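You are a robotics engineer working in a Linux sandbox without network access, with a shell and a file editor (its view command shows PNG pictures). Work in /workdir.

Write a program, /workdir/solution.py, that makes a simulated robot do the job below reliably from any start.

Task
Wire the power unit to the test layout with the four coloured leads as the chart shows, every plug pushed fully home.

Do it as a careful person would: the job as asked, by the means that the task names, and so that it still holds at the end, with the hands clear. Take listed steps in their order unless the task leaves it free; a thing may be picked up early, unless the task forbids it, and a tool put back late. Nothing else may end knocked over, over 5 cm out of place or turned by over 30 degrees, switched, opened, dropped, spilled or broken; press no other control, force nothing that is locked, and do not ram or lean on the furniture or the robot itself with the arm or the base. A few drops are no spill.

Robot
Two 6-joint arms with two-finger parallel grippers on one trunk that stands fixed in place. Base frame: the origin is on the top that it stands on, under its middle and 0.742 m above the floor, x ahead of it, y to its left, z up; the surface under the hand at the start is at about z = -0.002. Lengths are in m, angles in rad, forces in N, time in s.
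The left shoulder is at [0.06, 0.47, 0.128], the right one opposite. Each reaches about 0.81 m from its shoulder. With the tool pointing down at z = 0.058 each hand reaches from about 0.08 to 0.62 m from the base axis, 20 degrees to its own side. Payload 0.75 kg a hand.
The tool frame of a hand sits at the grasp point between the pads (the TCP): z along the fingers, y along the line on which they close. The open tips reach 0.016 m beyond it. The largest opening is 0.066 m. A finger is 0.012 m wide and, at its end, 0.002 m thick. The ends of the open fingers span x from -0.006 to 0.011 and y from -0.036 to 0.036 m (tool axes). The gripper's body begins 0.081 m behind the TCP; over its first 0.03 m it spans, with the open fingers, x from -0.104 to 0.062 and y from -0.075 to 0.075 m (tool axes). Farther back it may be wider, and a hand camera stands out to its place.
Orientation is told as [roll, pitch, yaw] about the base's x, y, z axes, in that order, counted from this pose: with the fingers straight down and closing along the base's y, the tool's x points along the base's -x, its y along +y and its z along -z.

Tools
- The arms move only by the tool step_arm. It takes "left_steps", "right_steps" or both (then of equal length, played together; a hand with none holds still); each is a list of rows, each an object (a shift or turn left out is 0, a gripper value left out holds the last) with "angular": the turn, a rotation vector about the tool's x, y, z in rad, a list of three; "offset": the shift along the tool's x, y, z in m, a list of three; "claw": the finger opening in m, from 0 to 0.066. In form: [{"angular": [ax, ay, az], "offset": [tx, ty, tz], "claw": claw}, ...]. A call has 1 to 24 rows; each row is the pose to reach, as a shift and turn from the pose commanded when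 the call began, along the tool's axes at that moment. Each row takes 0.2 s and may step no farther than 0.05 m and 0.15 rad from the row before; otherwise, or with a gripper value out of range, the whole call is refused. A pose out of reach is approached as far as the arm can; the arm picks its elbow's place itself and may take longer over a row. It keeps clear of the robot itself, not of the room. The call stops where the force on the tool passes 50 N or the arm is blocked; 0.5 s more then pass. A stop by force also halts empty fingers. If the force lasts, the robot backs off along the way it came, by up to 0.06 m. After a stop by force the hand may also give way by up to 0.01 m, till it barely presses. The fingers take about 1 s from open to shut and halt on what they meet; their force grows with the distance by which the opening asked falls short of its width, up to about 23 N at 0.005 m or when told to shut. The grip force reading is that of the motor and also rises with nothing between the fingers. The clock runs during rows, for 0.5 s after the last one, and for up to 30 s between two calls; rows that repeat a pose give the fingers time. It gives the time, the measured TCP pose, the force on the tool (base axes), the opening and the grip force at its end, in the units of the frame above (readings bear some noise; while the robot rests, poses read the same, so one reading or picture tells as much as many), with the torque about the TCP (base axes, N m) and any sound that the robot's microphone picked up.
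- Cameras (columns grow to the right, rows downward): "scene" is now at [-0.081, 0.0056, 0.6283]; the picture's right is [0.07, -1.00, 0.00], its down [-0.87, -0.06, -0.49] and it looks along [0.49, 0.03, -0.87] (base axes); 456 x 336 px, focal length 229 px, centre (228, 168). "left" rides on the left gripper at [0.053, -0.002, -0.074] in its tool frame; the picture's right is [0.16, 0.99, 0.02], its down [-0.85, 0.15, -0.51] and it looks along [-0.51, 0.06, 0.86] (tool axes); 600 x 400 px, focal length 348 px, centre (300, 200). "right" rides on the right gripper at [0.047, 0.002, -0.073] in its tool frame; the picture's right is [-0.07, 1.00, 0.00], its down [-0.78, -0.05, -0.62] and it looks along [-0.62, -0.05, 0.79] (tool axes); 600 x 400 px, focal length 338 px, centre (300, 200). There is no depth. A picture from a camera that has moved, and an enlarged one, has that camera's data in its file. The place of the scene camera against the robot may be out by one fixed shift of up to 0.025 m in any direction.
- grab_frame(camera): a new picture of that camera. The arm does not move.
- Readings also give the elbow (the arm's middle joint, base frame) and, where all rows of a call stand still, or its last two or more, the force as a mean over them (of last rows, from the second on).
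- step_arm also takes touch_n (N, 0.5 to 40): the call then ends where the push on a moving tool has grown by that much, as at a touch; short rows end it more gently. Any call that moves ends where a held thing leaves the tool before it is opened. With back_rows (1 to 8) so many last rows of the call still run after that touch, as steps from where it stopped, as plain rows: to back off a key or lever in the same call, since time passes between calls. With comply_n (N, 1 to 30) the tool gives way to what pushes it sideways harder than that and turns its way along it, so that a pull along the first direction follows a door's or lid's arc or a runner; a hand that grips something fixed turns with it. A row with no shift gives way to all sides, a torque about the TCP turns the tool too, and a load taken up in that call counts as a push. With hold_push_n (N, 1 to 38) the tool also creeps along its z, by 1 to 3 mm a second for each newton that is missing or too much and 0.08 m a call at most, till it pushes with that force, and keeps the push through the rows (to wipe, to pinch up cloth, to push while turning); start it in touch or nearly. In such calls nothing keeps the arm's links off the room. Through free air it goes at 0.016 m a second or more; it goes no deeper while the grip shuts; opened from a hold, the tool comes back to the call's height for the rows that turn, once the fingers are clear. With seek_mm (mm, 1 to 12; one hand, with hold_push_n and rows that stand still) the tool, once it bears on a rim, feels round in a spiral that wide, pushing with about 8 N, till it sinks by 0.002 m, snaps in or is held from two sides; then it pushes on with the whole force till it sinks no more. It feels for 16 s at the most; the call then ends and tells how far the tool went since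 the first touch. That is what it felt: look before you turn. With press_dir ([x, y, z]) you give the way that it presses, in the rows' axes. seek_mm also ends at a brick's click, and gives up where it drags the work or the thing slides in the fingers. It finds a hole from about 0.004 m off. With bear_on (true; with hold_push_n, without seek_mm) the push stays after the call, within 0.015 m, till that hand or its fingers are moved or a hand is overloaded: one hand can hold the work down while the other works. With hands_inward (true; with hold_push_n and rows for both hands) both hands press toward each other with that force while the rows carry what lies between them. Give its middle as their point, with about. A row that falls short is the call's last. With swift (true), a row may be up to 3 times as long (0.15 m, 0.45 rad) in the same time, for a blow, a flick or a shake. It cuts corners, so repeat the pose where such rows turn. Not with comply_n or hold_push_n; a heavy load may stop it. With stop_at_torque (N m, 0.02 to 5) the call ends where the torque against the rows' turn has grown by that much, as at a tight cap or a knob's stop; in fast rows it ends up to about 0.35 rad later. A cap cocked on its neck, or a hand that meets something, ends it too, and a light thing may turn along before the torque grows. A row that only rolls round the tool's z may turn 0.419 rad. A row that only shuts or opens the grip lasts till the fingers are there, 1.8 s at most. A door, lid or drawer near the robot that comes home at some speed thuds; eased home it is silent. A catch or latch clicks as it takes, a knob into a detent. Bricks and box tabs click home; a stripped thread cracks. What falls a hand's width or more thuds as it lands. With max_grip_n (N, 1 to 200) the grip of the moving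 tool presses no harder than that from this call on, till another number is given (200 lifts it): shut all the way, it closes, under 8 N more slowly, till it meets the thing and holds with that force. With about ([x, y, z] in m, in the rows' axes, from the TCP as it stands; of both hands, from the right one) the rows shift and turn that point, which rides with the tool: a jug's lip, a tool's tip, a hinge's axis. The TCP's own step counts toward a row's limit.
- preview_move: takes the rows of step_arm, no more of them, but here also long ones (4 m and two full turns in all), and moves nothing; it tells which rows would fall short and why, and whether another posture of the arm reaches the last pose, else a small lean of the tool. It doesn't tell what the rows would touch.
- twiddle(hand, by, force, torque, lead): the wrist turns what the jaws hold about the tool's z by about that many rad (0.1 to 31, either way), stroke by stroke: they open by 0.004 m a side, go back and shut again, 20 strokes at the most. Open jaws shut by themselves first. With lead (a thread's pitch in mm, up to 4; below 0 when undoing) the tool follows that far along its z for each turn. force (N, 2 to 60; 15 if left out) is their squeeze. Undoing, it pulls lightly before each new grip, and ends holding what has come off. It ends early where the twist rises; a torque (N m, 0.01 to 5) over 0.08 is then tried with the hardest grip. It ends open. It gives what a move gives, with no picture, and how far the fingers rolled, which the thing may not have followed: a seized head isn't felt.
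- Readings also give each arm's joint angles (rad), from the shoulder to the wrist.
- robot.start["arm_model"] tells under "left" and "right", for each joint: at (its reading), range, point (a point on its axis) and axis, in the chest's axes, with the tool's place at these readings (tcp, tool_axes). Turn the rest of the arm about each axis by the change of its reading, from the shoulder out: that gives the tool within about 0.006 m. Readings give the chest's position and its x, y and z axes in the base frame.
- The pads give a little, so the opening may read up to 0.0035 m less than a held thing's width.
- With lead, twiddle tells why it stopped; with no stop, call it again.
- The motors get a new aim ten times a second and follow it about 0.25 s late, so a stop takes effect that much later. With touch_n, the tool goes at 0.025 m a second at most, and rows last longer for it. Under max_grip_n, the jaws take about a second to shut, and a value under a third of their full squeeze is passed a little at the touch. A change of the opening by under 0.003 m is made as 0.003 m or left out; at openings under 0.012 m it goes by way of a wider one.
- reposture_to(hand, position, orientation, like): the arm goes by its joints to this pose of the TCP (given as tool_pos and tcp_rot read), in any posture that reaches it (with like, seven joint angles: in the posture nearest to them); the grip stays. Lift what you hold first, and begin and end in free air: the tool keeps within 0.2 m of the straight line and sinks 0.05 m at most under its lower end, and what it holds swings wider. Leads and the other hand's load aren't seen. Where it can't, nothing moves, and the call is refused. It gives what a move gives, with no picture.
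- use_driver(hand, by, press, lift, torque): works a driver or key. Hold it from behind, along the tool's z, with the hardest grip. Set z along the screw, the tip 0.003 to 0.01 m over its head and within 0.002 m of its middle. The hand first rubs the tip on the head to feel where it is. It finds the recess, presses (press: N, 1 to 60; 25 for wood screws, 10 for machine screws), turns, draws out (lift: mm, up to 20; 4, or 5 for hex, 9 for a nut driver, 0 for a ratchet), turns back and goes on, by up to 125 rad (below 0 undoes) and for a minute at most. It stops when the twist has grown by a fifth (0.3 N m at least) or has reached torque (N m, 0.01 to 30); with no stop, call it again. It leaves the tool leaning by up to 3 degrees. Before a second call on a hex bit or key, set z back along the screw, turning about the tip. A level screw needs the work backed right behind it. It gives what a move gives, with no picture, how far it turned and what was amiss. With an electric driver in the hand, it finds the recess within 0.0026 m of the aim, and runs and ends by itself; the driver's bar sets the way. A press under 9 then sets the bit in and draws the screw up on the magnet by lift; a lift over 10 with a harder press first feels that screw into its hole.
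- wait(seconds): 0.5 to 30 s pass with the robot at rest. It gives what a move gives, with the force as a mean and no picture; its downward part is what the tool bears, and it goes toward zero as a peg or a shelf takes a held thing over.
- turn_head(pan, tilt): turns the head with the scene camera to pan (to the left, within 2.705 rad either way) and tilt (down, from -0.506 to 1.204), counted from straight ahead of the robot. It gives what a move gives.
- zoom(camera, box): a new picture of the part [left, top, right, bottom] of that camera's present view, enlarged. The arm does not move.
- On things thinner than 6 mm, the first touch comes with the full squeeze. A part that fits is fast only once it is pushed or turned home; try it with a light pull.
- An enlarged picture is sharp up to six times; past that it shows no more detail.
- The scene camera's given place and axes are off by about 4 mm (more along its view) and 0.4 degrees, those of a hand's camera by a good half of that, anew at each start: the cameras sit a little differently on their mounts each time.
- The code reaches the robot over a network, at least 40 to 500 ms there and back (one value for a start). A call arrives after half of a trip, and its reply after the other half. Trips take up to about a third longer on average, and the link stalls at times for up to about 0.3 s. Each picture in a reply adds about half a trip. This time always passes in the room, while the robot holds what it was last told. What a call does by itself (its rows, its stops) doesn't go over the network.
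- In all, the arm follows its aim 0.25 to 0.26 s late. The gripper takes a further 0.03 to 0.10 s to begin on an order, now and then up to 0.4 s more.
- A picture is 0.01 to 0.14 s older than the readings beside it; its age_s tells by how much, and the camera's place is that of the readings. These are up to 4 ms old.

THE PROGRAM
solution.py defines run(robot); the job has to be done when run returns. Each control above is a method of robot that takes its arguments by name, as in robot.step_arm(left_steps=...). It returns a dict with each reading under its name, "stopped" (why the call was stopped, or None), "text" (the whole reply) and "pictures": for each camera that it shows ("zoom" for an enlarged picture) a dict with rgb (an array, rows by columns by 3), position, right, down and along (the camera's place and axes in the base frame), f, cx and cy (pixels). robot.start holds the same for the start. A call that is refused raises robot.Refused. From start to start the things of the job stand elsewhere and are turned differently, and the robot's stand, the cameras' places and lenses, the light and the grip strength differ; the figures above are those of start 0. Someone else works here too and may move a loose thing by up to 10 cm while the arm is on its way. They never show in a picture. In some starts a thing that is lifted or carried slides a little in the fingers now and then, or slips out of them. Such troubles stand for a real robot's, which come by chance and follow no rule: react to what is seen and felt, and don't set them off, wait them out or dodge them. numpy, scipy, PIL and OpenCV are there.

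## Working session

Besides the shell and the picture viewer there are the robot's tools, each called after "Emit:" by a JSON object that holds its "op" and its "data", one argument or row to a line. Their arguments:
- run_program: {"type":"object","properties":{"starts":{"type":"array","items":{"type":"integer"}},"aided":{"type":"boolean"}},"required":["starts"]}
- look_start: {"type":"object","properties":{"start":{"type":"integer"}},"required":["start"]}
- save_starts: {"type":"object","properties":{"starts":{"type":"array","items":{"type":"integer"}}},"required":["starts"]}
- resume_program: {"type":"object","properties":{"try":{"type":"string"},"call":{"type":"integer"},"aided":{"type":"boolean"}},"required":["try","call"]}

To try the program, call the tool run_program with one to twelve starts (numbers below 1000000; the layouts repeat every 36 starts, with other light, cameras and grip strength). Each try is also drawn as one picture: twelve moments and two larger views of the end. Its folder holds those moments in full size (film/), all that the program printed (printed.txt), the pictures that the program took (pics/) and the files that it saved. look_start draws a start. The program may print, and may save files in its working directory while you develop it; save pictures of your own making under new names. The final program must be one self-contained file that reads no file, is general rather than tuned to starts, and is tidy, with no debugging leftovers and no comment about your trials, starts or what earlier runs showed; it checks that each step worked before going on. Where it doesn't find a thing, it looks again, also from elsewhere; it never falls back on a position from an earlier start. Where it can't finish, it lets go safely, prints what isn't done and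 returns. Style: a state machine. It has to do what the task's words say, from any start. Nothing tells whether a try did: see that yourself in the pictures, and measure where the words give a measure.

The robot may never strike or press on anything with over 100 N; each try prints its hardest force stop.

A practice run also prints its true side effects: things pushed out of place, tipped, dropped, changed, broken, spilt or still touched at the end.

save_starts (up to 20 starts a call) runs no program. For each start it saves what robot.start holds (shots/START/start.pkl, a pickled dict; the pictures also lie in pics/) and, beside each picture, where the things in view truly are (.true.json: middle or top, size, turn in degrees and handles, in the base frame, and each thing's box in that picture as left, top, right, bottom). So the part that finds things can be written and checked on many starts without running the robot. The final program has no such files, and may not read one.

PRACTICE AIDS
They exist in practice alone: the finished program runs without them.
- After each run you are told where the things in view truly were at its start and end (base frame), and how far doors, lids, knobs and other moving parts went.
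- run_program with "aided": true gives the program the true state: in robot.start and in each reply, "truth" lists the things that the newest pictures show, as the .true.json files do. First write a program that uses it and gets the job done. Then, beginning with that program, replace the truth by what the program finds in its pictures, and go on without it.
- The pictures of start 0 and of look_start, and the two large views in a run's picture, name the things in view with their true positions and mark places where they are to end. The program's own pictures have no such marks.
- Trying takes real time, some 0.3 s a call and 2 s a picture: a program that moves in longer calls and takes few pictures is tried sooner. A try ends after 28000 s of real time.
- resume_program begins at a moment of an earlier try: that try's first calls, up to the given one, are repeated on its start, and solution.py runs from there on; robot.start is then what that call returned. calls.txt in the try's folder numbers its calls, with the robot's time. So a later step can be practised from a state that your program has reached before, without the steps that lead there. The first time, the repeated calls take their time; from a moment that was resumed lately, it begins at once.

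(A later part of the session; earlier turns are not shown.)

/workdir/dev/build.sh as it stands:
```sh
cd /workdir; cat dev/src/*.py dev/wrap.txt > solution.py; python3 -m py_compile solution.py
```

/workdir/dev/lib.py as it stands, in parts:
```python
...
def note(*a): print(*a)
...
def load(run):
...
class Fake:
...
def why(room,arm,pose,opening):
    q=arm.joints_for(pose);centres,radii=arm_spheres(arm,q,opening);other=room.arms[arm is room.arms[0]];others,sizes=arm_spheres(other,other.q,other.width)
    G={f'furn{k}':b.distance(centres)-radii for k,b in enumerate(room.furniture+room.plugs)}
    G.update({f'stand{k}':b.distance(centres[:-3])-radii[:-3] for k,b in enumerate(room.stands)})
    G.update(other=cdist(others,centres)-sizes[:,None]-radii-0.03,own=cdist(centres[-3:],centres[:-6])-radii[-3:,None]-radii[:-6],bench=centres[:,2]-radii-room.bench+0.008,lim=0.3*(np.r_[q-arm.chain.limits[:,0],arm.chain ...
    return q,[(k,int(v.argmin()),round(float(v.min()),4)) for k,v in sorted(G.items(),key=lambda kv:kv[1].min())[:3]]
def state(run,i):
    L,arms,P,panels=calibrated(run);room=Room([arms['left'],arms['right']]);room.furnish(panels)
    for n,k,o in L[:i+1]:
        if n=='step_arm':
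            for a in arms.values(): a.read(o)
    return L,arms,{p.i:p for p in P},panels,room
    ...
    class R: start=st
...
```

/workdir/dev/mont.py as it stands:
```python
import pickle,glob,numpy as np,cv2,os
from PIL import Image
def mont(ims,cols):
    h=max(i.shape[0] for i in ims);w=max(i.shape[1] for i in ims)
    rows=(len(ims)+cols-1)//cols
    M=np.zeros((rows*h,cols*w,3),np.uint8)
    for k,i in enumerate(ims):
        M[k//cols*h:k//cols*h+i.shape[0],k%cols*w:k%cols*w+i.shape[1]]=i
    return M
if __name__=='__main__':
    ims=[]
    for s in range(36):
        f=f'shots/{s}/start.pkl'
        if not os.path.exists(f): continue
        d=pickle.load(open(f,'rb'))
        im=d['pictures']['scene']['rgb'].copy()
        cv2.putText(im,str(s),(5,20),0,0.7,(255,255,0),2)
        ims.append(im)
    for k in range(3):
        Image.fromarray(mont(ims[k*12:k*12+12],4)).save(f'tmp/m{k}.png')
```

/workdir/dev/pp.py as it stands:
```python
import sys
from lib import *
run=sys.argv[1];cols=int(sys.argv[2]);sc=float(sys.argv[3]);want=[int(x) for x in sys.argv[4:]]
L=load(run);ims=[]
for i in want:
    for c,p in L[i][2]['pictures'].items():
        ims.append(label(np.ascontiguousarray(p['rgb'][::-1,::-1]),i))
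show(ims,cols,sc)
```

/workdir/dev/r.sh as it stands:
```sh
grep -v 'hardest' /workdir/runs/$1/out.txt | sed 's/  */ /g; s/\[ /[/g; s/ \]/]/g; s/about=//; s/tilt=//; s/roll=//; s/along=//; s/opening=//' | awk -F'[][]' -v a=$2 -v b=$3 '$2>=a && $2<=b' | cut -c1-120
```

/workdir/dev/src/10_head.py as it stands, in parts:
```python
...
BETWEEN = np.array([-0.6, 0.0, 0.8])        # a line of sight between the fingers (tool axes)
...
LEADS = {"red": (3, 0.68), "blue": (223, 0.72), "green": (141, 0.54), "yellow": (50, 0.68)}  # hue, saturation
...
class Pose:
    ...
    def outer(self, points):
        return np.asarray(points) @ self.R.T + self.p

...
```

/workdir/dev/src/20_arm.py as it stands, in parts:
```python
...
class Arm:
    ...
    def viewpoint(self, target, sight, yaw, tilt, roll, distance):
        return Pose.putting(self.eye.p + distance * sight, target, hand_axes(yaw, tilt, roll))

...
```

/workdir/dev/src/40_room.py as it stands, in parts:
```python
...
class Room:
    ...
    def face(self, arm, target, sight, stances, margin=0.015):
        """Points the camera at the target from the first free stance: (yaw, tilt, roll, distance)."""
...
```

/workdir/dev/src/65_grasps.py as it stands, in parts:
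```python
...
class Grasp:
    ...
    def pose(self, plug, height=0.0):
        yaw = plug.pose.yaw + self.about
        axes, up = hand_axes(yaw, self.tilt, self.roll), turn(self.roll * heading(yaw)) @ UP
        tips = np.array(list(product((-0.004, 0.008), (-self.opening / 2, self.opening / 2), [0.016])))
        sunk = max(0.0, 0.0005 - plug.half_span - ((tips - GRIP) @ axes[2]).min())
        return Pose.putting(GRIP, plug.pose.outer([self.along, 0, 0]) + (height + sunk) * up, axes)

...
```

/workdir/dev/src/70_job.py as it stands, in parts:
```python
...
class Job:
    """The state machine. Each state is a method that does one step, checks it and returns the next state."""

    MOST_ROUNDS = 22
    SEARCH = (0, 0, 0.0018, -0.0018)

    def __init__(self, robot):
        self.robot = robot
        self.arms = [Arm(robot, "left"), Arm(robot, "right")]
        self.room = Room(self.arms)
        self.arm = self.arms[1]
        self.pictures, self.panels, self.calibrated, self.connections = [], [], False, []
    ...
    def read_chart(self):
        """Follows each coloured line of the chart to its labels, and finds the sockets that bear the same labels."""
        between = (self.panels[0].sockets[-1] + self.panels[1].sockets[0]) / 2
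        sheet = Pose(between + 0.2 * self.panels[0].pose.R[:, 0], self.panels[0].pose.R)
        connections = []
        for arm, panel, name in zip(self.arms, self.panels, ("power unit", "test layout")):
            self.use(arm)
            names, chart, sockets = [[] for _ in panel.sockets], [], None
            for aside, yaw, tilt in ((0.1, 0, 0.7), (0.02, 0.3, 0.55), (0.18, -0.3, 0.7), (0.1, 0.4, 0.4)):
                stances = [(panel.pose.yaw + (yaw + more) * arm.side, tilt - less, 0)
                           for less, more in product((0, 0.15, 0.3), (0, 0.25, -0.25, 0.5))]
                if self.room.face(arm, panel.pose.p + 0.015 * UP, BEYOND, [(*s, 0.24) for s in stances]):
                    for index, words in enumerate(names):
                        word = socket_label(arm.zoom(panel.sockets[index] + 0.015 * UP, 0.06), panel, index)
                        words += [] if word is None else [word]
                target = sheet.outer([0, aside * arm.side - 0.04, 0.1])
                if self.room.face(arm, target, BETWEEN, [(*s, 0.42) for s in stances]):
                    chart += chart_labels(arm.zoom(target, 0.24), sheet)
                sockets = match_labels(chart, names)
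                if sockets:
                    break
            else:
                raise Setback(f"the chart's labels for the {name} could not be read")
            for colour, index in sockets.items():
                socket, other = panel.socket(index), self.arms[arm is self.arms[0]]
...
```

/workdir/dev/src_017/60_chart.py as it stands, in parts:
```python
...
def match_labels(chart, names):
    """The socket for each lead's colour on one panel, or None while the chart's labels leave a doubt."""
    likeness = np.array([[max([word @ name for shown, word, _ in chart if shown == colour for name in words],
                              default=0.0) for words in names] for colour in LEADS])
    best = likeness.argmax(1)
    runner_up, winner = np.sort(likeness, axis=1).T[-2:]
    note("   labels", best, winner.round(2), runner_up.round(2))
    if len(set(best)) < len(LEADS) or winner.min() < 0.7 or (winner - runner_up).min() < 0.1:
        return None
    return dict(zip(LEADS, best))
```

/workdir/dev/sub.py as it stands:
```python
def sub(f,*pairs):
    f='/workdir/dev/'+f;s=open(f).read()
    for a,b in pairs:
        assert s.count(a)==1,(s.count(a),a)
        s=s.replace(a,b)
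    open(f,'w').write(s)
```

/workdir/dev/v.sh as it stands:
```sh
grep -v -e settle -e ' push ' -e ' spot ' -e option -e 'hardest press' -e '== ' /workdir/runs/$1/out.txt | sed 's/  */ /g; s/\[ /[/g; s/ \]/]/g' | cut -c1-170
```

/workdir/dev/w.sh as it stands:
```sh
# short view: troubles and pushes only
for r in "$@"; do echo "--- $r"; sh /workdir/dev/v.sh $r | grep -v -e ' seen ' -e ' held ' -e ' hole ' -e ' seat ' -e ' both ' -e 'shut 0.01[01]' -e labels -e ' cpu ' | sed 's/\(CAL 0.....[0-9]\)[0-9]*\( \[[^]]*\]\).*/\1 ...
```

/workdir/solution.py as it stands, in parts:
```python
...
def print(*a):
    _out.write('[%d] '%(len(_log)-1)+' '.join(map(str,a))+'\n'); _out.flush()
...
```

Emit:
{"op": "run_program", "data": {
  "starts": [49,50,53,58,62,67]
}}

```text
start 49: the program ran to its end; ended at 909 s after 503 calls; force stops 0; side effects: none; picture: runs/019_start49/film.png
truly, at the start (base frame, m): red lead middle [0.17, -0.056, -0.007]; red plug middle [0.269, -0.275, -0.004], turned 87.0 degrees; blue lead middle [0.357, -0.027, -0.006]; blue plug middle [0.385, 0.271, -0.004], turned -39.0 degrees; blue plug middle [0.328, -0.325, -0.004], turned 27.0 degrees; green lead middle [0.332, 0.064, -0.005]; green plug middle [0.31, -0.223, -0.004], turned 15.0 degrees; yellow lead middle [0.298, 0.166, -0.007]; yellow plug middle [0.314, 0.442, -0.004], turned 39.0 degrees; yellow plug middle [0.277, -0.114, -0.004], turned 82.0 degrees; test layout chart middle [0.632, 0.081, 0.114], turned -88.0 degrees; grey model paint pot middle [0.659, -0.268, 0.016], turned 108.0 degrees
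truly, at the end (base frame, m): red lead middle [0.311, 0.126, 0.005]; red plug middle [0.404, 0.364, 0.022], turned 51.0 degrees; red plug middle [0.403, -0.106, 0.022], turned 39.0 degrees; blue lead middle [0.329, 0.105, 0.008]; blue plug middle [0.403, 0.02, 0.022], turned -139.0 degrees; green lead middle [0.323, 0.06, 0.0]; green plug middle [0.403, -0.169, 0.022], turned -25.0 degrees; yellow lead middle [0.266, 0.105, 0.0]; yellow plug middle [0.403, -0.043, 0.022], turned -11.0 degrees; yellow model paint pot middle [0.661, -0.342, 0.016], turned -63.0 degrees; grey model paint pot middle [0.659, -0.268, 0.016], turned 108.0 degrees; brown model paint pot middle [0.671, -0.406, 0.016], turned -80.0 degrees; test layout chart middle [0.632, 0.081, 0.114], turned -88.0 degrees

start 50: the program ran to its end; ended at 1180 s after 625 calls; force stops 0; side effects: none; picture: runs/019_start50/film.png
truly, at the start (base frame, m): red lead middle [0.327, -0.002, -0.006]; red plug middle [0.358, 0.298, -0.002], turned 1.0 degrees; red plug middle [0.298, -0.301, -0.002], turned 169.0 degrees; blue lead middle [0.122, 0.027, -0.006]; blue plug middle [0.12, 0.291, -0.002], turned 57.0 degrees; blue plug middle [0.151, -0.261, -0.002], turned 73.0 degrees; green lead middle [0.306, 0.123, -0.006]; green plug middle [0.347, 0.421, -0.002], turned -1.0 degrees; green plug middle [0.267, -0.175, -0.002], turned 168.0 degrees; yellow lead middle [0.186, 0.137, -0.006]; yellow plug middle [0.214, 0.407, -0.002], turned 55.0 degrees; yellow plug middle [0.207, -0.137, -0.002], turned 156.0 degrees; test layout chart middle [0.6, 0.076, 0.128], turned -94.0 degrees; grey model paint pot middle [0.595, -0.184, 0.015], turned 107.0 degrees
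truly, at the end (base frame, m): red lead middle [0.288, 0.161, 0.011]; red plug middle [0.373, 0.394, 0.025], turned 161.0 degrees; red plug middle [0.35, -0.082, 0.025], turned -28.0 degrees; blue lead middle [0.221, 0.197, 0.003]; blue plug middle [0.371, 0.34, 0.025], turned -106.0 degrees; blue plug middle [0.357, 0.053, 0.025], turned -29.0 degrees; green lead middle [0.292, 0.081, 0.002]; green plug middle [0.347, -0.15, 0.026], turned -139.0 degrees; yellow lead middle [0.215, 0.115, 0.002]; yellow model paint pot middle [0.573, -0.365, 0.015], turned -80.0 degrees; blue model paint pot middle [0.594, -0.286, 0.015], turned 56.0 degrees; grey model paint pot middle [0.595, -0.184, 0.015], turned 107.0 degrees; brown model paint pot middle [0.646, -0.427, 0.015], turned -39.0 degrees; test layout chart middle [0.6, 0.076, 0.128], turned -94.0 degrees

start 53: the program ran to its end; ended at 448 s after 353 calls; force stops 0; side effects: none; picture: runs/019_start53/film.png
truly, at the start (base frame, m): red lead middle [0.3, 0.031, -0.006]; red plug middle [0.286, 0.321, -0.002], turned 59.0 degrees; red plug middle [0.251, -0.251, -0.002], turned 78.0 degrees; green lead middle [0.344, 0.173, -0.006]; green plug middle [0.339, 0.474, -0.002], turned 62.0 degrees; green plug middle [0.35, -0.127, -0.002], turned 138.0 degrees; yellow lead middle [0.235, 0.19, -0.006]; yellow plug middle [0.251, -0.11, -0.002], turned -174.0 degrees; test layout chart middle [0.615, 0.125, 0.126], turned -79.0 degrees
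truly, at the end (base frame, m): red lead middle [0.3, 0.031, -0.006]; red plug middle [0.286, 0.321, -0.002], turned 59.0 degrees; green lead middle [0.344, 0.173, -0.006]; green plug middle [0.35, -0.127, -0.002], turned 138.0 degrees; yellow lead middle [0.235, 0.19, -0.006]; yellow plug middle [0.251, -0.11, -0.002], turned -174.0 degrees; test layout chart middle [0.615, 0.125, 0.126], turned -79.0 degrees; yellow model paint pot middle [0.697, -0.26, 0.016], turned 15.0 degrees; grey model paint pot middle [0.668, -0.175, 0.016], turned 65.0 degrees

start 58: the program ran to its end; ended at 1013 s after 544 calls; force stops 0; side effects: none; picture: runs/019_start58/film.png
truly, at the start (base frame, m): red lead middle [0.309, 0.043, -0.006]; red plug middle [0.294, 0.343, -0.002], turned 175.0 degrees; red plug middle [0.328, -0.256, -0.002], turned -86.0 degrees; blue lead middle [0.151, 0.072, -0.005]; blue plug middle [0.14, 0.335, -0.002], turned 105.0 degrees; blue plug middle [0.168, -0.18, -0.002], turned -19.0 degrees; green lead middle [0.333, 0.043, -0.004]; green plug middle [0.359, 0.308, -0.002], turned 12.0 degrees; green plug middle [0.287, -0.212, -0.002], turned 40.0 degrees; yellow lead middle [0.115, 0.127, -0.006]; yellow plug middle [0.223, 0.401, -0.002], turned 171.0 degrees; yellow plug middle [0.125, -0.145, -0.002], turned 49.0 degrees; test layout chart middle [0.615, 0.093, 0.117], turned -93.0 degrees; grey model paint pot middle [0.614, -0.216, 0.014], turned 41.0 degrees
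truly, at the end (base frame, m): red lead middle [0.291, 0.151, 0.002]; red plug middle [0.389, 0.394, 0.025], turned 99.0 degrees; red plug middle [0.366, -0.08, 0.025], turned 19.0 degrees; blue lead middle [0.277, 0.146, 0.008]; blue plug middle [0.386, 0.341, 0.025], turned -92.0 degrees; blue plug middle [0.372, 0.053, 0.026], turned 176.0 degrees; green lead middle [0.28, 0.054, 0.004]; green plug middle [0.384, 0.288, 0.025], turned 104.0 degrees; green plug middle [0.363, -0.147, 0.025], turned 1.0 degrees; yellow lead middle [0.234, 0.141, 0.001]; yellow plug middle [0.381, 0.235, 0.025], turned -151.0 degrees; yellow plug middle [0.369, -0.014, 0.024], turned -14.0 degrees; blue model paint pot middle [0.598, -0.273, 0.014], turned 56.0 degrees; yellow model paint pot middle [0.638, -0.336, 0.014], turned -41.0 degrees; grey model paint pot middle [0.614, -0.216, 0.014], turned 41.0 degrees; test layout chart middle [0.615, 0.093, 0.117], turned -93.0 degrees

start 62: the program ran to its end; ended at 1097 s after 644 calls; force stops 0; side effects: none; picture: runs/019_start62/film.png
truly, at the start (base frame, m): red lead middle [0.303, 0.072, 0.0]; red plug middle [0.369, 0.365, 0.003], turned 105.0 degrees; red plug middle [0.261, -0.225, 0.003], turned -111.0 degrees; blue lead middle [0.24, 0.161, 0.0]; green lead middle [0.366, 0.209, -0.001]; green plug middle [0.333, 0.493, 0.003], turned 66.0 degrees; green plug middle [0.39, -0.088, 0.003], turned 142.0 degrees; yellow lead middle [0.233, 0.158, -0.001]; yellow plug middle [0.345, -0.096, 0.003], turned 141.0 degrees; test layout chart middle [0.625, 0.179, 0.132], turned -88.0 degrees
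truly, at the end (base frame, m): red lead middle [0.293, 0.211, 0.011]; red plug middle [0.384, -0.012, 0.03], turned 1.0 degrees; blue lead middle [0.274, 0.207, 0.009]; blue plug middle [0.379, 0.122, 0.03], turned 73.0 degrees; green lead middle [0.277, 0.143, 0.008]; green plug middle [0.385, -0.08, 0.03], turned -32.0 degrees; yellow lead middle [0.26, 0.172, 0.007]; yellow plug middle [0.374, 0.303, 0.03], turned -177.0 degrees; yellow plug middle [0.381, 0.054, 0.03], turned -46.0 degrees; test layout chart middle [0.625, 0.179, 0.132], turned -88.0 degrees; yellow model paint pot middle [0.642, -0.232, 0.02], turned -64.0 degrees; brown model paint pot middle [0.674, -0.323, 0.02], turned -94.0 degrees

start 67: the program ran to its end; ended at 943 s after 610 calls; force stops 0; side effects: none; picture: runs/019_start67/film.png
truly, at the start (base frame, m): red lead middle [0.221, 0.055, 0.001]; red plug middle [0.21, 0.303, 0.005], turned 36.0 degrees; red plug middle [0.203, -0.221, 0.005], turned 115.0 degrees; blue lead middle [0.13, 0.075, 0.001]; blue plug middle [0.139, 0.362, 0.005], turned 50.0 degrees; blue plug middle [0.142, -0.211, 0.005], turned 120.0 degrees; green lead middle [0.303, 0.186, 0.001]; green plug middle [0.202, 0.43, 0.005], turned 102.0 degrees; green plug middle [0.325, -0.07, 0.005], turned 88.0 degrees; yellow lead middle [0.175, 0.062, 0.001]; yellow plug middle [0.158, 0.363, 0.005], turned -98.0 degrees; yellow plug middle [0.18, -0.238, 0.005], turned -123.0 degrees; test layout chart middle [0.595, 0.152, 0.134], turned -89.0 degrees
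truly, at the end (base frame, m): red lead middle [0.286, 0.19, 0.008]; red plug middle [0.347, 0.436, 0.032], turned 128.0 degrees; red plug middle [0.358, -0.04, 0.032], turned -17.0 degrees; blue lead middle [0.266, 0.214, 0.008]; blue plug middle [0.348, 0.382, 0.033], turned 126.0 degrees; blue plug middle [0.355, 0.095, 0.033], turned 157.0 degrees; green lead middle [0.282, 0.118, 0.009]; green plug middle [0.349, 0.328, 0.033], turned 91.0 degrees; green plug middle [0.36, -0.108, 0.032], turned -59.0 degrees; yellow lead middle [0.209, 0.126, 0.011]; yellow plug middle [0.35, 0.275, 0.033], turned -39.0 degrees; yellow plug middle [0.357, 0.027, 0.032], turned -60.0 degrees; test layout chart middle [0.595, 0.152, 0.134], turned -89.0 degrees; blue model paint pot middle [0.609, -0.237, 0.021], turned 50.0 degrees; yellow model paint pot middle [0.657, -0.31, 0.021], turned -58.0 degrees; brown model paint pot middle [0.675, -0.382, 0.021], turned -88.0 degrees
```

```bash
cd /workdir; sh dev/w.sh $(cd runs; ls -d 019*) | grep -v serve | cut -c1-150
```

```text
--- 019_start49
[60] CAL 0.00057 [41, 44, 12]
[337] lay at [0.35 0.305 -0.0048] 0.9044087356524002
[503] All four leads are wired as the chart shows.
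ok: [0.4 [0.3 [-0.3 [-0.3 [0.7 [0.8 [-0.3 [-0.1
--- 019_start50
[76] CAL 0.00040 [38, 56, 12]
[327] shut 0.0147 [-4.55 1.37 9.37]
[329] lay at [0.275 0.275 -0.0024] 1.2734388618639725
[511] drag [0.3302 0.1385 0.0076] [0.1582 -0.0076 0.035]
[521] shut 0.0021 [1.18 1.65 6.66]
[542] drag [0.2492 0.0133 0.0082] [0.2019 0.133 0.0359]
[553] shut 0.001 [0.94 1.44 8.76]
[625] All four leads are wired as the chart shows.
ok: [-0.3 [0.7 [-0.9 [1.2 [0.5 [0.7 [-0.2 [0.4
--- 019_start53
[60] CAL 0.00043 [40, 36, 12]
[353] Not done: the sockets or the chart could not be made out, so no lead is plugged in.
ok:
--- 019_start58
[61] CAL 0.00028 [44, 41, 12]
[297] lay at [0.275 0.29 -0.0032] 1.5466191489546217
[424] lay at [0.245 0.26 -0.0027] 1
[544] All four leads are wired as the chart shows.
ok: [-0.7 [0.3 [0.3 [-0.8 [-1.9 [0.2 [-0.1 [1.
--- 019_start62
[64] CAL 0.00031 [51, 40, 15]
[96] drag [0.378 -0.0193 0.0119] [0.2543 -0.1938 0.0386]
[104] shut 0.0026 [-2.54 -3.02 5.18]
[282] lay at [0.155 0.005 0.003] -1.2571379547244605
[317] shut 0.0141 [-0.37 -0.47 6.63]
[319] lay at [0.26 0.275 0.0029] 0.8812662820460835
[506] shut 0.0141 [0.92 -0.61 6.71]
[508] lay at [0.2 0.23 0.0029] 0.8682006858365992
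[555] PUSHED 0 False [-10.3 0.7 -0.3] 0.8
[571] PUSHED 1 True [-0.9 0.1 0.9] 0.8
[644] All four leads are wired as the chart shows.
ok: [-0.6 [0.7 [-0.7 [1.6 [-0.2 [0.7 [0.6
--- 019_start67
[59] CAL 0.00045 [42, 40, 8]
[262] lay at [0.17 0.035 0.0035] -1
[394] drag [0.2262 0.3885 0.0133] [0.2201 0.1879 0.0409]
[403] shut 0.0018 [-6.12 -1.66 12.23]
[477] drag [0.1328 0.2071 0.0139] [0.2759 0.0925 0.0414]
[487] shut 0.0021 [-1.35 2.24 9.86]
[520] shut 0.0126 [-5.67 -4.88 12.65]
[610] All four leads are wired as the chart shows.
ok: [-0.5 [-0.4 [0.8 [0.4 [0.2 [0.7 [-0. [-0.3
```

```bash
cd /workdir/dev && sh r.sh 019_start53 60 110 | cut -c1-100; python3 - <<'E'
from lib import *
L=load('019_start53')
I=[i for i,(n,k,o) in enumerate(L) if 60<i<104 and o['pictures']];print(I)
os.system('python3 pp.py 019_start53 3 0.7 '+' '.join(map(str,I[:9])))
E
```

```text
[60] CAL 0.000431 [40, 36, 12] [0.8 -0.8 -1. -3.9 1.9 2.5 24. 21.3]
[60] == read_chart left None
[67] labels [0 1 2 3] [0.93 0.98 0.99 0.72] [0.1 0.17 0.16 0.16]
[75] labels [2 0 3 0] [0.97 0.86 0.96 0.] [0.63 -0.1 0.65 0.]
[80] labels [2 0 3 0] [0.98 0.91 0.96 0.] [0.63 -0.1 0.66 0.]
[87] labels [2 0 3 0] [0.98 0.99 0.99 0.] [0.63 -0.1 0.67 0.]
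[92] labels [2 0 3 0] [0.99 0.99 0.99 0.] [0.63 -0.1 0.67 0.]
[92] read_chart: the chart's labels for the test layout could not be read
[92] == let_go right None
[93] == begin_round right None
[93] == read_chart right None
[101] labels [0 1 2 3] [0.92 0.94 0.98 0.55] [0.08 0.17 0.13 0.12]
[108] labels [0 1 2 3] [0.92 0.96 0.98 0.96] [0.08 0.17 0.14 0.2]
[62, 63, 64, 65, 67, 70, 71, 72, 73, 75, 77, 78, 79, 80, 82, 83, 84, 85, 87, 89, 90, 91, 92, 96, 97, 98, 99, 101, 103]
```

View /workdir/tmp/m.png

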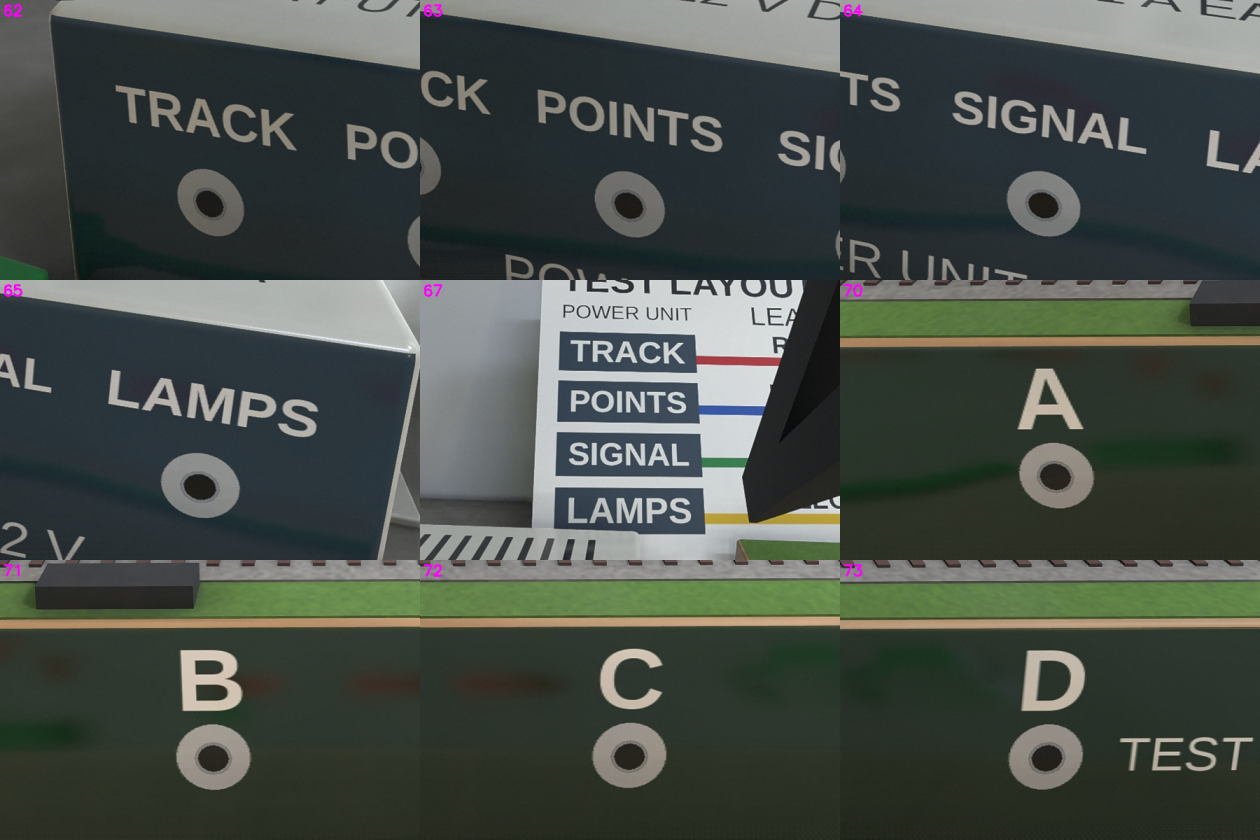

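```bash
cd /workdir/dev && python3 pp.py 019_start53 2 0.8 75 80 87 92; python3 - <<'E'
from lib import *
L=load('019_start53')
for i,(n,k,o) in enumerate(L[:61]):
    if n=='grab_frame': print(i,k,np.median(list(o['pictures'].values())[0]['rgb'][:100],axis=(0,1)))
E
```

```text
5 {'camera': 'left'} [74. 84. 73.]
8 {'camera': 'right'} [92. 97. 96.]
32 {'camera': 'right'} [112. 117. 114.]
60 {'camera': 'left'} [109. 119. 110.]
```

View /workdir/tmp/m.png

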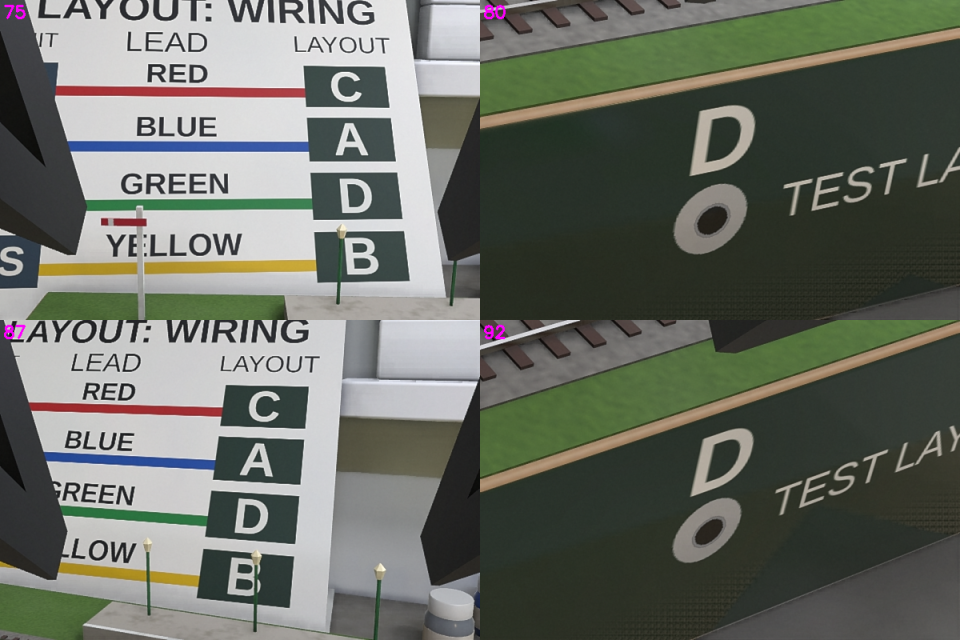

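```bash
cd /workdir/dev && python3 - <<'E'
from sub import sub
sub('src/60_chart.py',
('''or None while the chart's labels leave a doubt."""''','''or None while in doubt; three settle the fourth."""'''),
('''    best = likeness.argmax(1)
    runner_up, winner = np.sort(likeness, axis=1).T[-2:]
    note("   labels", best, winner.round(2), runner_up.round(2))
    if len(set(best)) < len(LEADS) or winner.min() < 0.7 or (winner - runner_up).min() < 0.1:
        return None
    return dict(zip(LEADS, best))
''','''    rows, sockets = linear_sum_assignment(-likeness)
    sure = likeness[rows, sockets] > np.maximum(0.8, np.sort(likeness, axis=1)[:, -2] + 0.1)
    note("   labels", sockets, likeness[rows, sockets].round(2))
    return dict(zip(LEADS, sockets)) if sure.sum() >= len(LEADS) - 1 else None
'''))
sub('src/70_job.py',
('''                if self.room.face(arm, target, BETWEEN, [(*s, 0.42) for s in stances]):''',
'''                if self.room.face(arm, target, BETWEEN, [(*s, away) for away, s in product((0.42, 0.35), stances)]):'''),
('''                stances = [(panel.pose.yaw + (yaw + more) * arm.side, tilt - less, 0)
''','''                yaw += 0.2 * np.sin(2.4 * (self.rounds - 1))
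                stances = [(panel.pose.yaw + (yaw + more) * arm.side, tilt - less, 0)
'''))
E
python3 - <<'E'
from lib import *
L,arms,P,panels,room=state('019_start53',80)
a=arms['right'];between=(panels[0].sockets[-1]+panels[1].sockets[0])/2;sheet=Pose(between+0.2*panels[0].pose.R[:,0],panels[0].pose.R)
for aside,yaw,tilt in ((0.02,0.3,0.55),(0.1,0.4,0.4)):
  for d in (0.42,0.35):
    p=a.viewpoint(sheet.outer([0,-aside-0.04,0.1]),BETWEEN,panels[1].pose.yaw-yaw,tilt,0,d);print(p.p,why(room,a,p,0.066))
E
sh r.sh 019_start50 490 575 | grep -v settle; sh r.sh 019_start62 540 556
```

```text
[0.2802 0.1931 0.2416] (array([ 1.4257,  0.9811,  0.1881, -0.6668,  1.8865,  1.3788]), [('lim', 12, -0.0306), ('stand0', 27, 0.0295), ('other', 581, 0.129)])
[0.3442 0.1815 0.2159] (array([ 1.3318,  1.0146,  0.1881, -0.6494,  1.8108,  1.3213]), [('lim', 12, -0.0306), ('stand0', 27, 0.0741), ('furn3', 2, 0.1111)])
[0.3173 0.1379 0.2863] (array([ 1.3139,  0.8893,  0.1881, -0.5253,  1.9918,  1.3798]), [('lim', 12, -0.0306), ('stand0', 27, 0.0788), ('other', 581, 0.136)])
[0.3754 0.1212 0.251 ] (array([ 1.2219,  0.9342,  0.1881, -0.5082,  1.9163,  1.3191]), [('lim', 12, -0.0306), ('furn4', 2, 0.1107), ('stand0', 27, 0.1215)])
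[490] push (12, 0.001) [3.9 -0.2 0.8] [-13. 2. 2.] 
[491] push (12, 0.004) [6.9 -0.2 0.7] [-16. 2. 3.] 
[492] push (12, 0.007) [9.1 -0.4 0.] [-26. 5. 11.] snap
[493] push (12, 0.01) [9.4 -0.2 -0.4] [-36. 7. 14.] snap
[495] held blue [2.3 -0.5 -0.4] ypr [0.4 18. -0.3] w 13.07 m 0.75 0.0119
[495] PUSHED 0 True [-0.2 -0.9 0.8] 0.5
[495] == release left ('blue', 'power unit')
[499] seat blue [-0.2 -0.3 0.1] 1.0
[499] == begin_round left ('blue', 'power unit')
[499] == scan_bench left ('blue', 'power unit')
[503] spot red [0.262 0.296 -0.004] red [261.4 295.3 -2.2] ypr [105.8 0.2 0.1] w 13.12 m 0.99
[511] == choose left ('blue', 'power unit')
[511] option red None
[511] == drag_clear left ('red', 'power unit')
[511] drag [0.3302 0.1385 0.0076] [0.1582 -0.0076 0.035]
[521] shut 0.0021 [1.18 1.65 6.66]
[525] == let_go left ('red', 'power unit')
[529] == begin_round left ('red', 'power unit')
[529] == scan_bench left ('red', 'power unit')
[534] spot red [0.261 0.054 -0.004] red [261.4 55.8 -2.4] ypr [65.7 2.3 1.9] w 13.02 m 0.98
[542] == choose left ('red', 'power unit')
[542] option red None
[542] == drag_clear left ('red', 'power unit')
[542] drag [0.2492 0.0133 0.0082] [0.2019 0.133 0.0359]
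[553] shut 0.001 [0.94 1.44 8.76]
[555] == let_go left ('red', 'power unit')
[559] == begin_round left ('red', 'power unit')
[559] == scan_bench left ('red', 'power unit')
[563] spot red [0.2 0.173 -0.004] red [200. 173. -2.3] ypr [108.1 -0. -0.1] w 13.06 m 1.00
[569] == choose left ('red', 'power unit')
[569] option red Grasp(0, 0.38, 0.11, -0.002, 0.027)
[569] == approach left ('red', 'power unit')
[572] seen red [200.5 172.6 -2.3] ypr [108.4 0.2 0.5] w 13.06 m 1.00
[574] seen red [200.4 172.8 -2.4] ypr [108.3 -0.1 0.6] w 13.05 m 1.00
[574] both red [200.6 172.4 -2.] ypr [108.5 0.5 0.7] w 13.04 m 0.99 bench -0.0088
[574] == pick_up left ('red', 'power unit')
[541] settle [-0.1 -0.3 0.3] [0. -1. 1.] 0.3
[542] held yellow [0.9 -0.4 0.6] ypr [-0. 22.3 0.2] w 13.07 m 0.76 0.0118
[542] hole 0.94 [-0. 0.1 -1.]
[542] == enter left ('yellow', 'power unit')
[543] settle [0.9 0.9 0.] [-0. -0. 1.] 0.1
[544] settle [0. -0.1 0.5] [-0. -0. 1.] 0.8
[545] settle [1.3 -1.3 1.] [-2. 1. -0.] 0.4
[546] settle [0.8 -0.9 1.1] [-6. 1. 2.] 0.4
[547] settle [3. -0.7 1.3] [-13. 3. 6.] 0.8
[547] == push_home left ('yellow', 'power unit')
[548] push (4, 0.001) [-1.5 0.8 -1.3] [-7. 1. 3.] 
[549] push (6, 0.001) [-1.5 0.8 -1.3] [-9. 1. 2.] 
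[550] push (8, 0.001) [-1.5 0.8 -1.3] [-9. 2. 0.] 
[551] push (10, 0.001) [-1.5 0.8 -1.4] [-11. 2. 2.] 
[552] push (12, 0.001) [-1.5 0.8 -1.4] [-14. 2. 5.] 
[553] push (12, 0.004) [-1.5 0.7 -1.4] [-20. 2. 2.] 
[555] held yellow [0.8 -0.4 0.6] ypr [0.1 22. 0.3] w 13.07 m 0.75 0.0118
[555] PUSHED 0 False [-10.3 0.7 -0.3] 0.8
[556] settle [-1.5 1.9 -0.5] [2. -1. -1.] 0.6
```

```bash
cd /workdir/dev && python3 - <<'E'
from sub import sub
sub('src/70_job.py',
("(panel.pose.yaw + (yaw + more) * arm.side, tilt - less, 0)","(panel.pose.yaw + yaw + more, tilt - less, 0)"),
("MOST_ROUNDS = 22","MOST_ROUNDS = 30"))
E
sh build.sh
```

```text
(no output)
```

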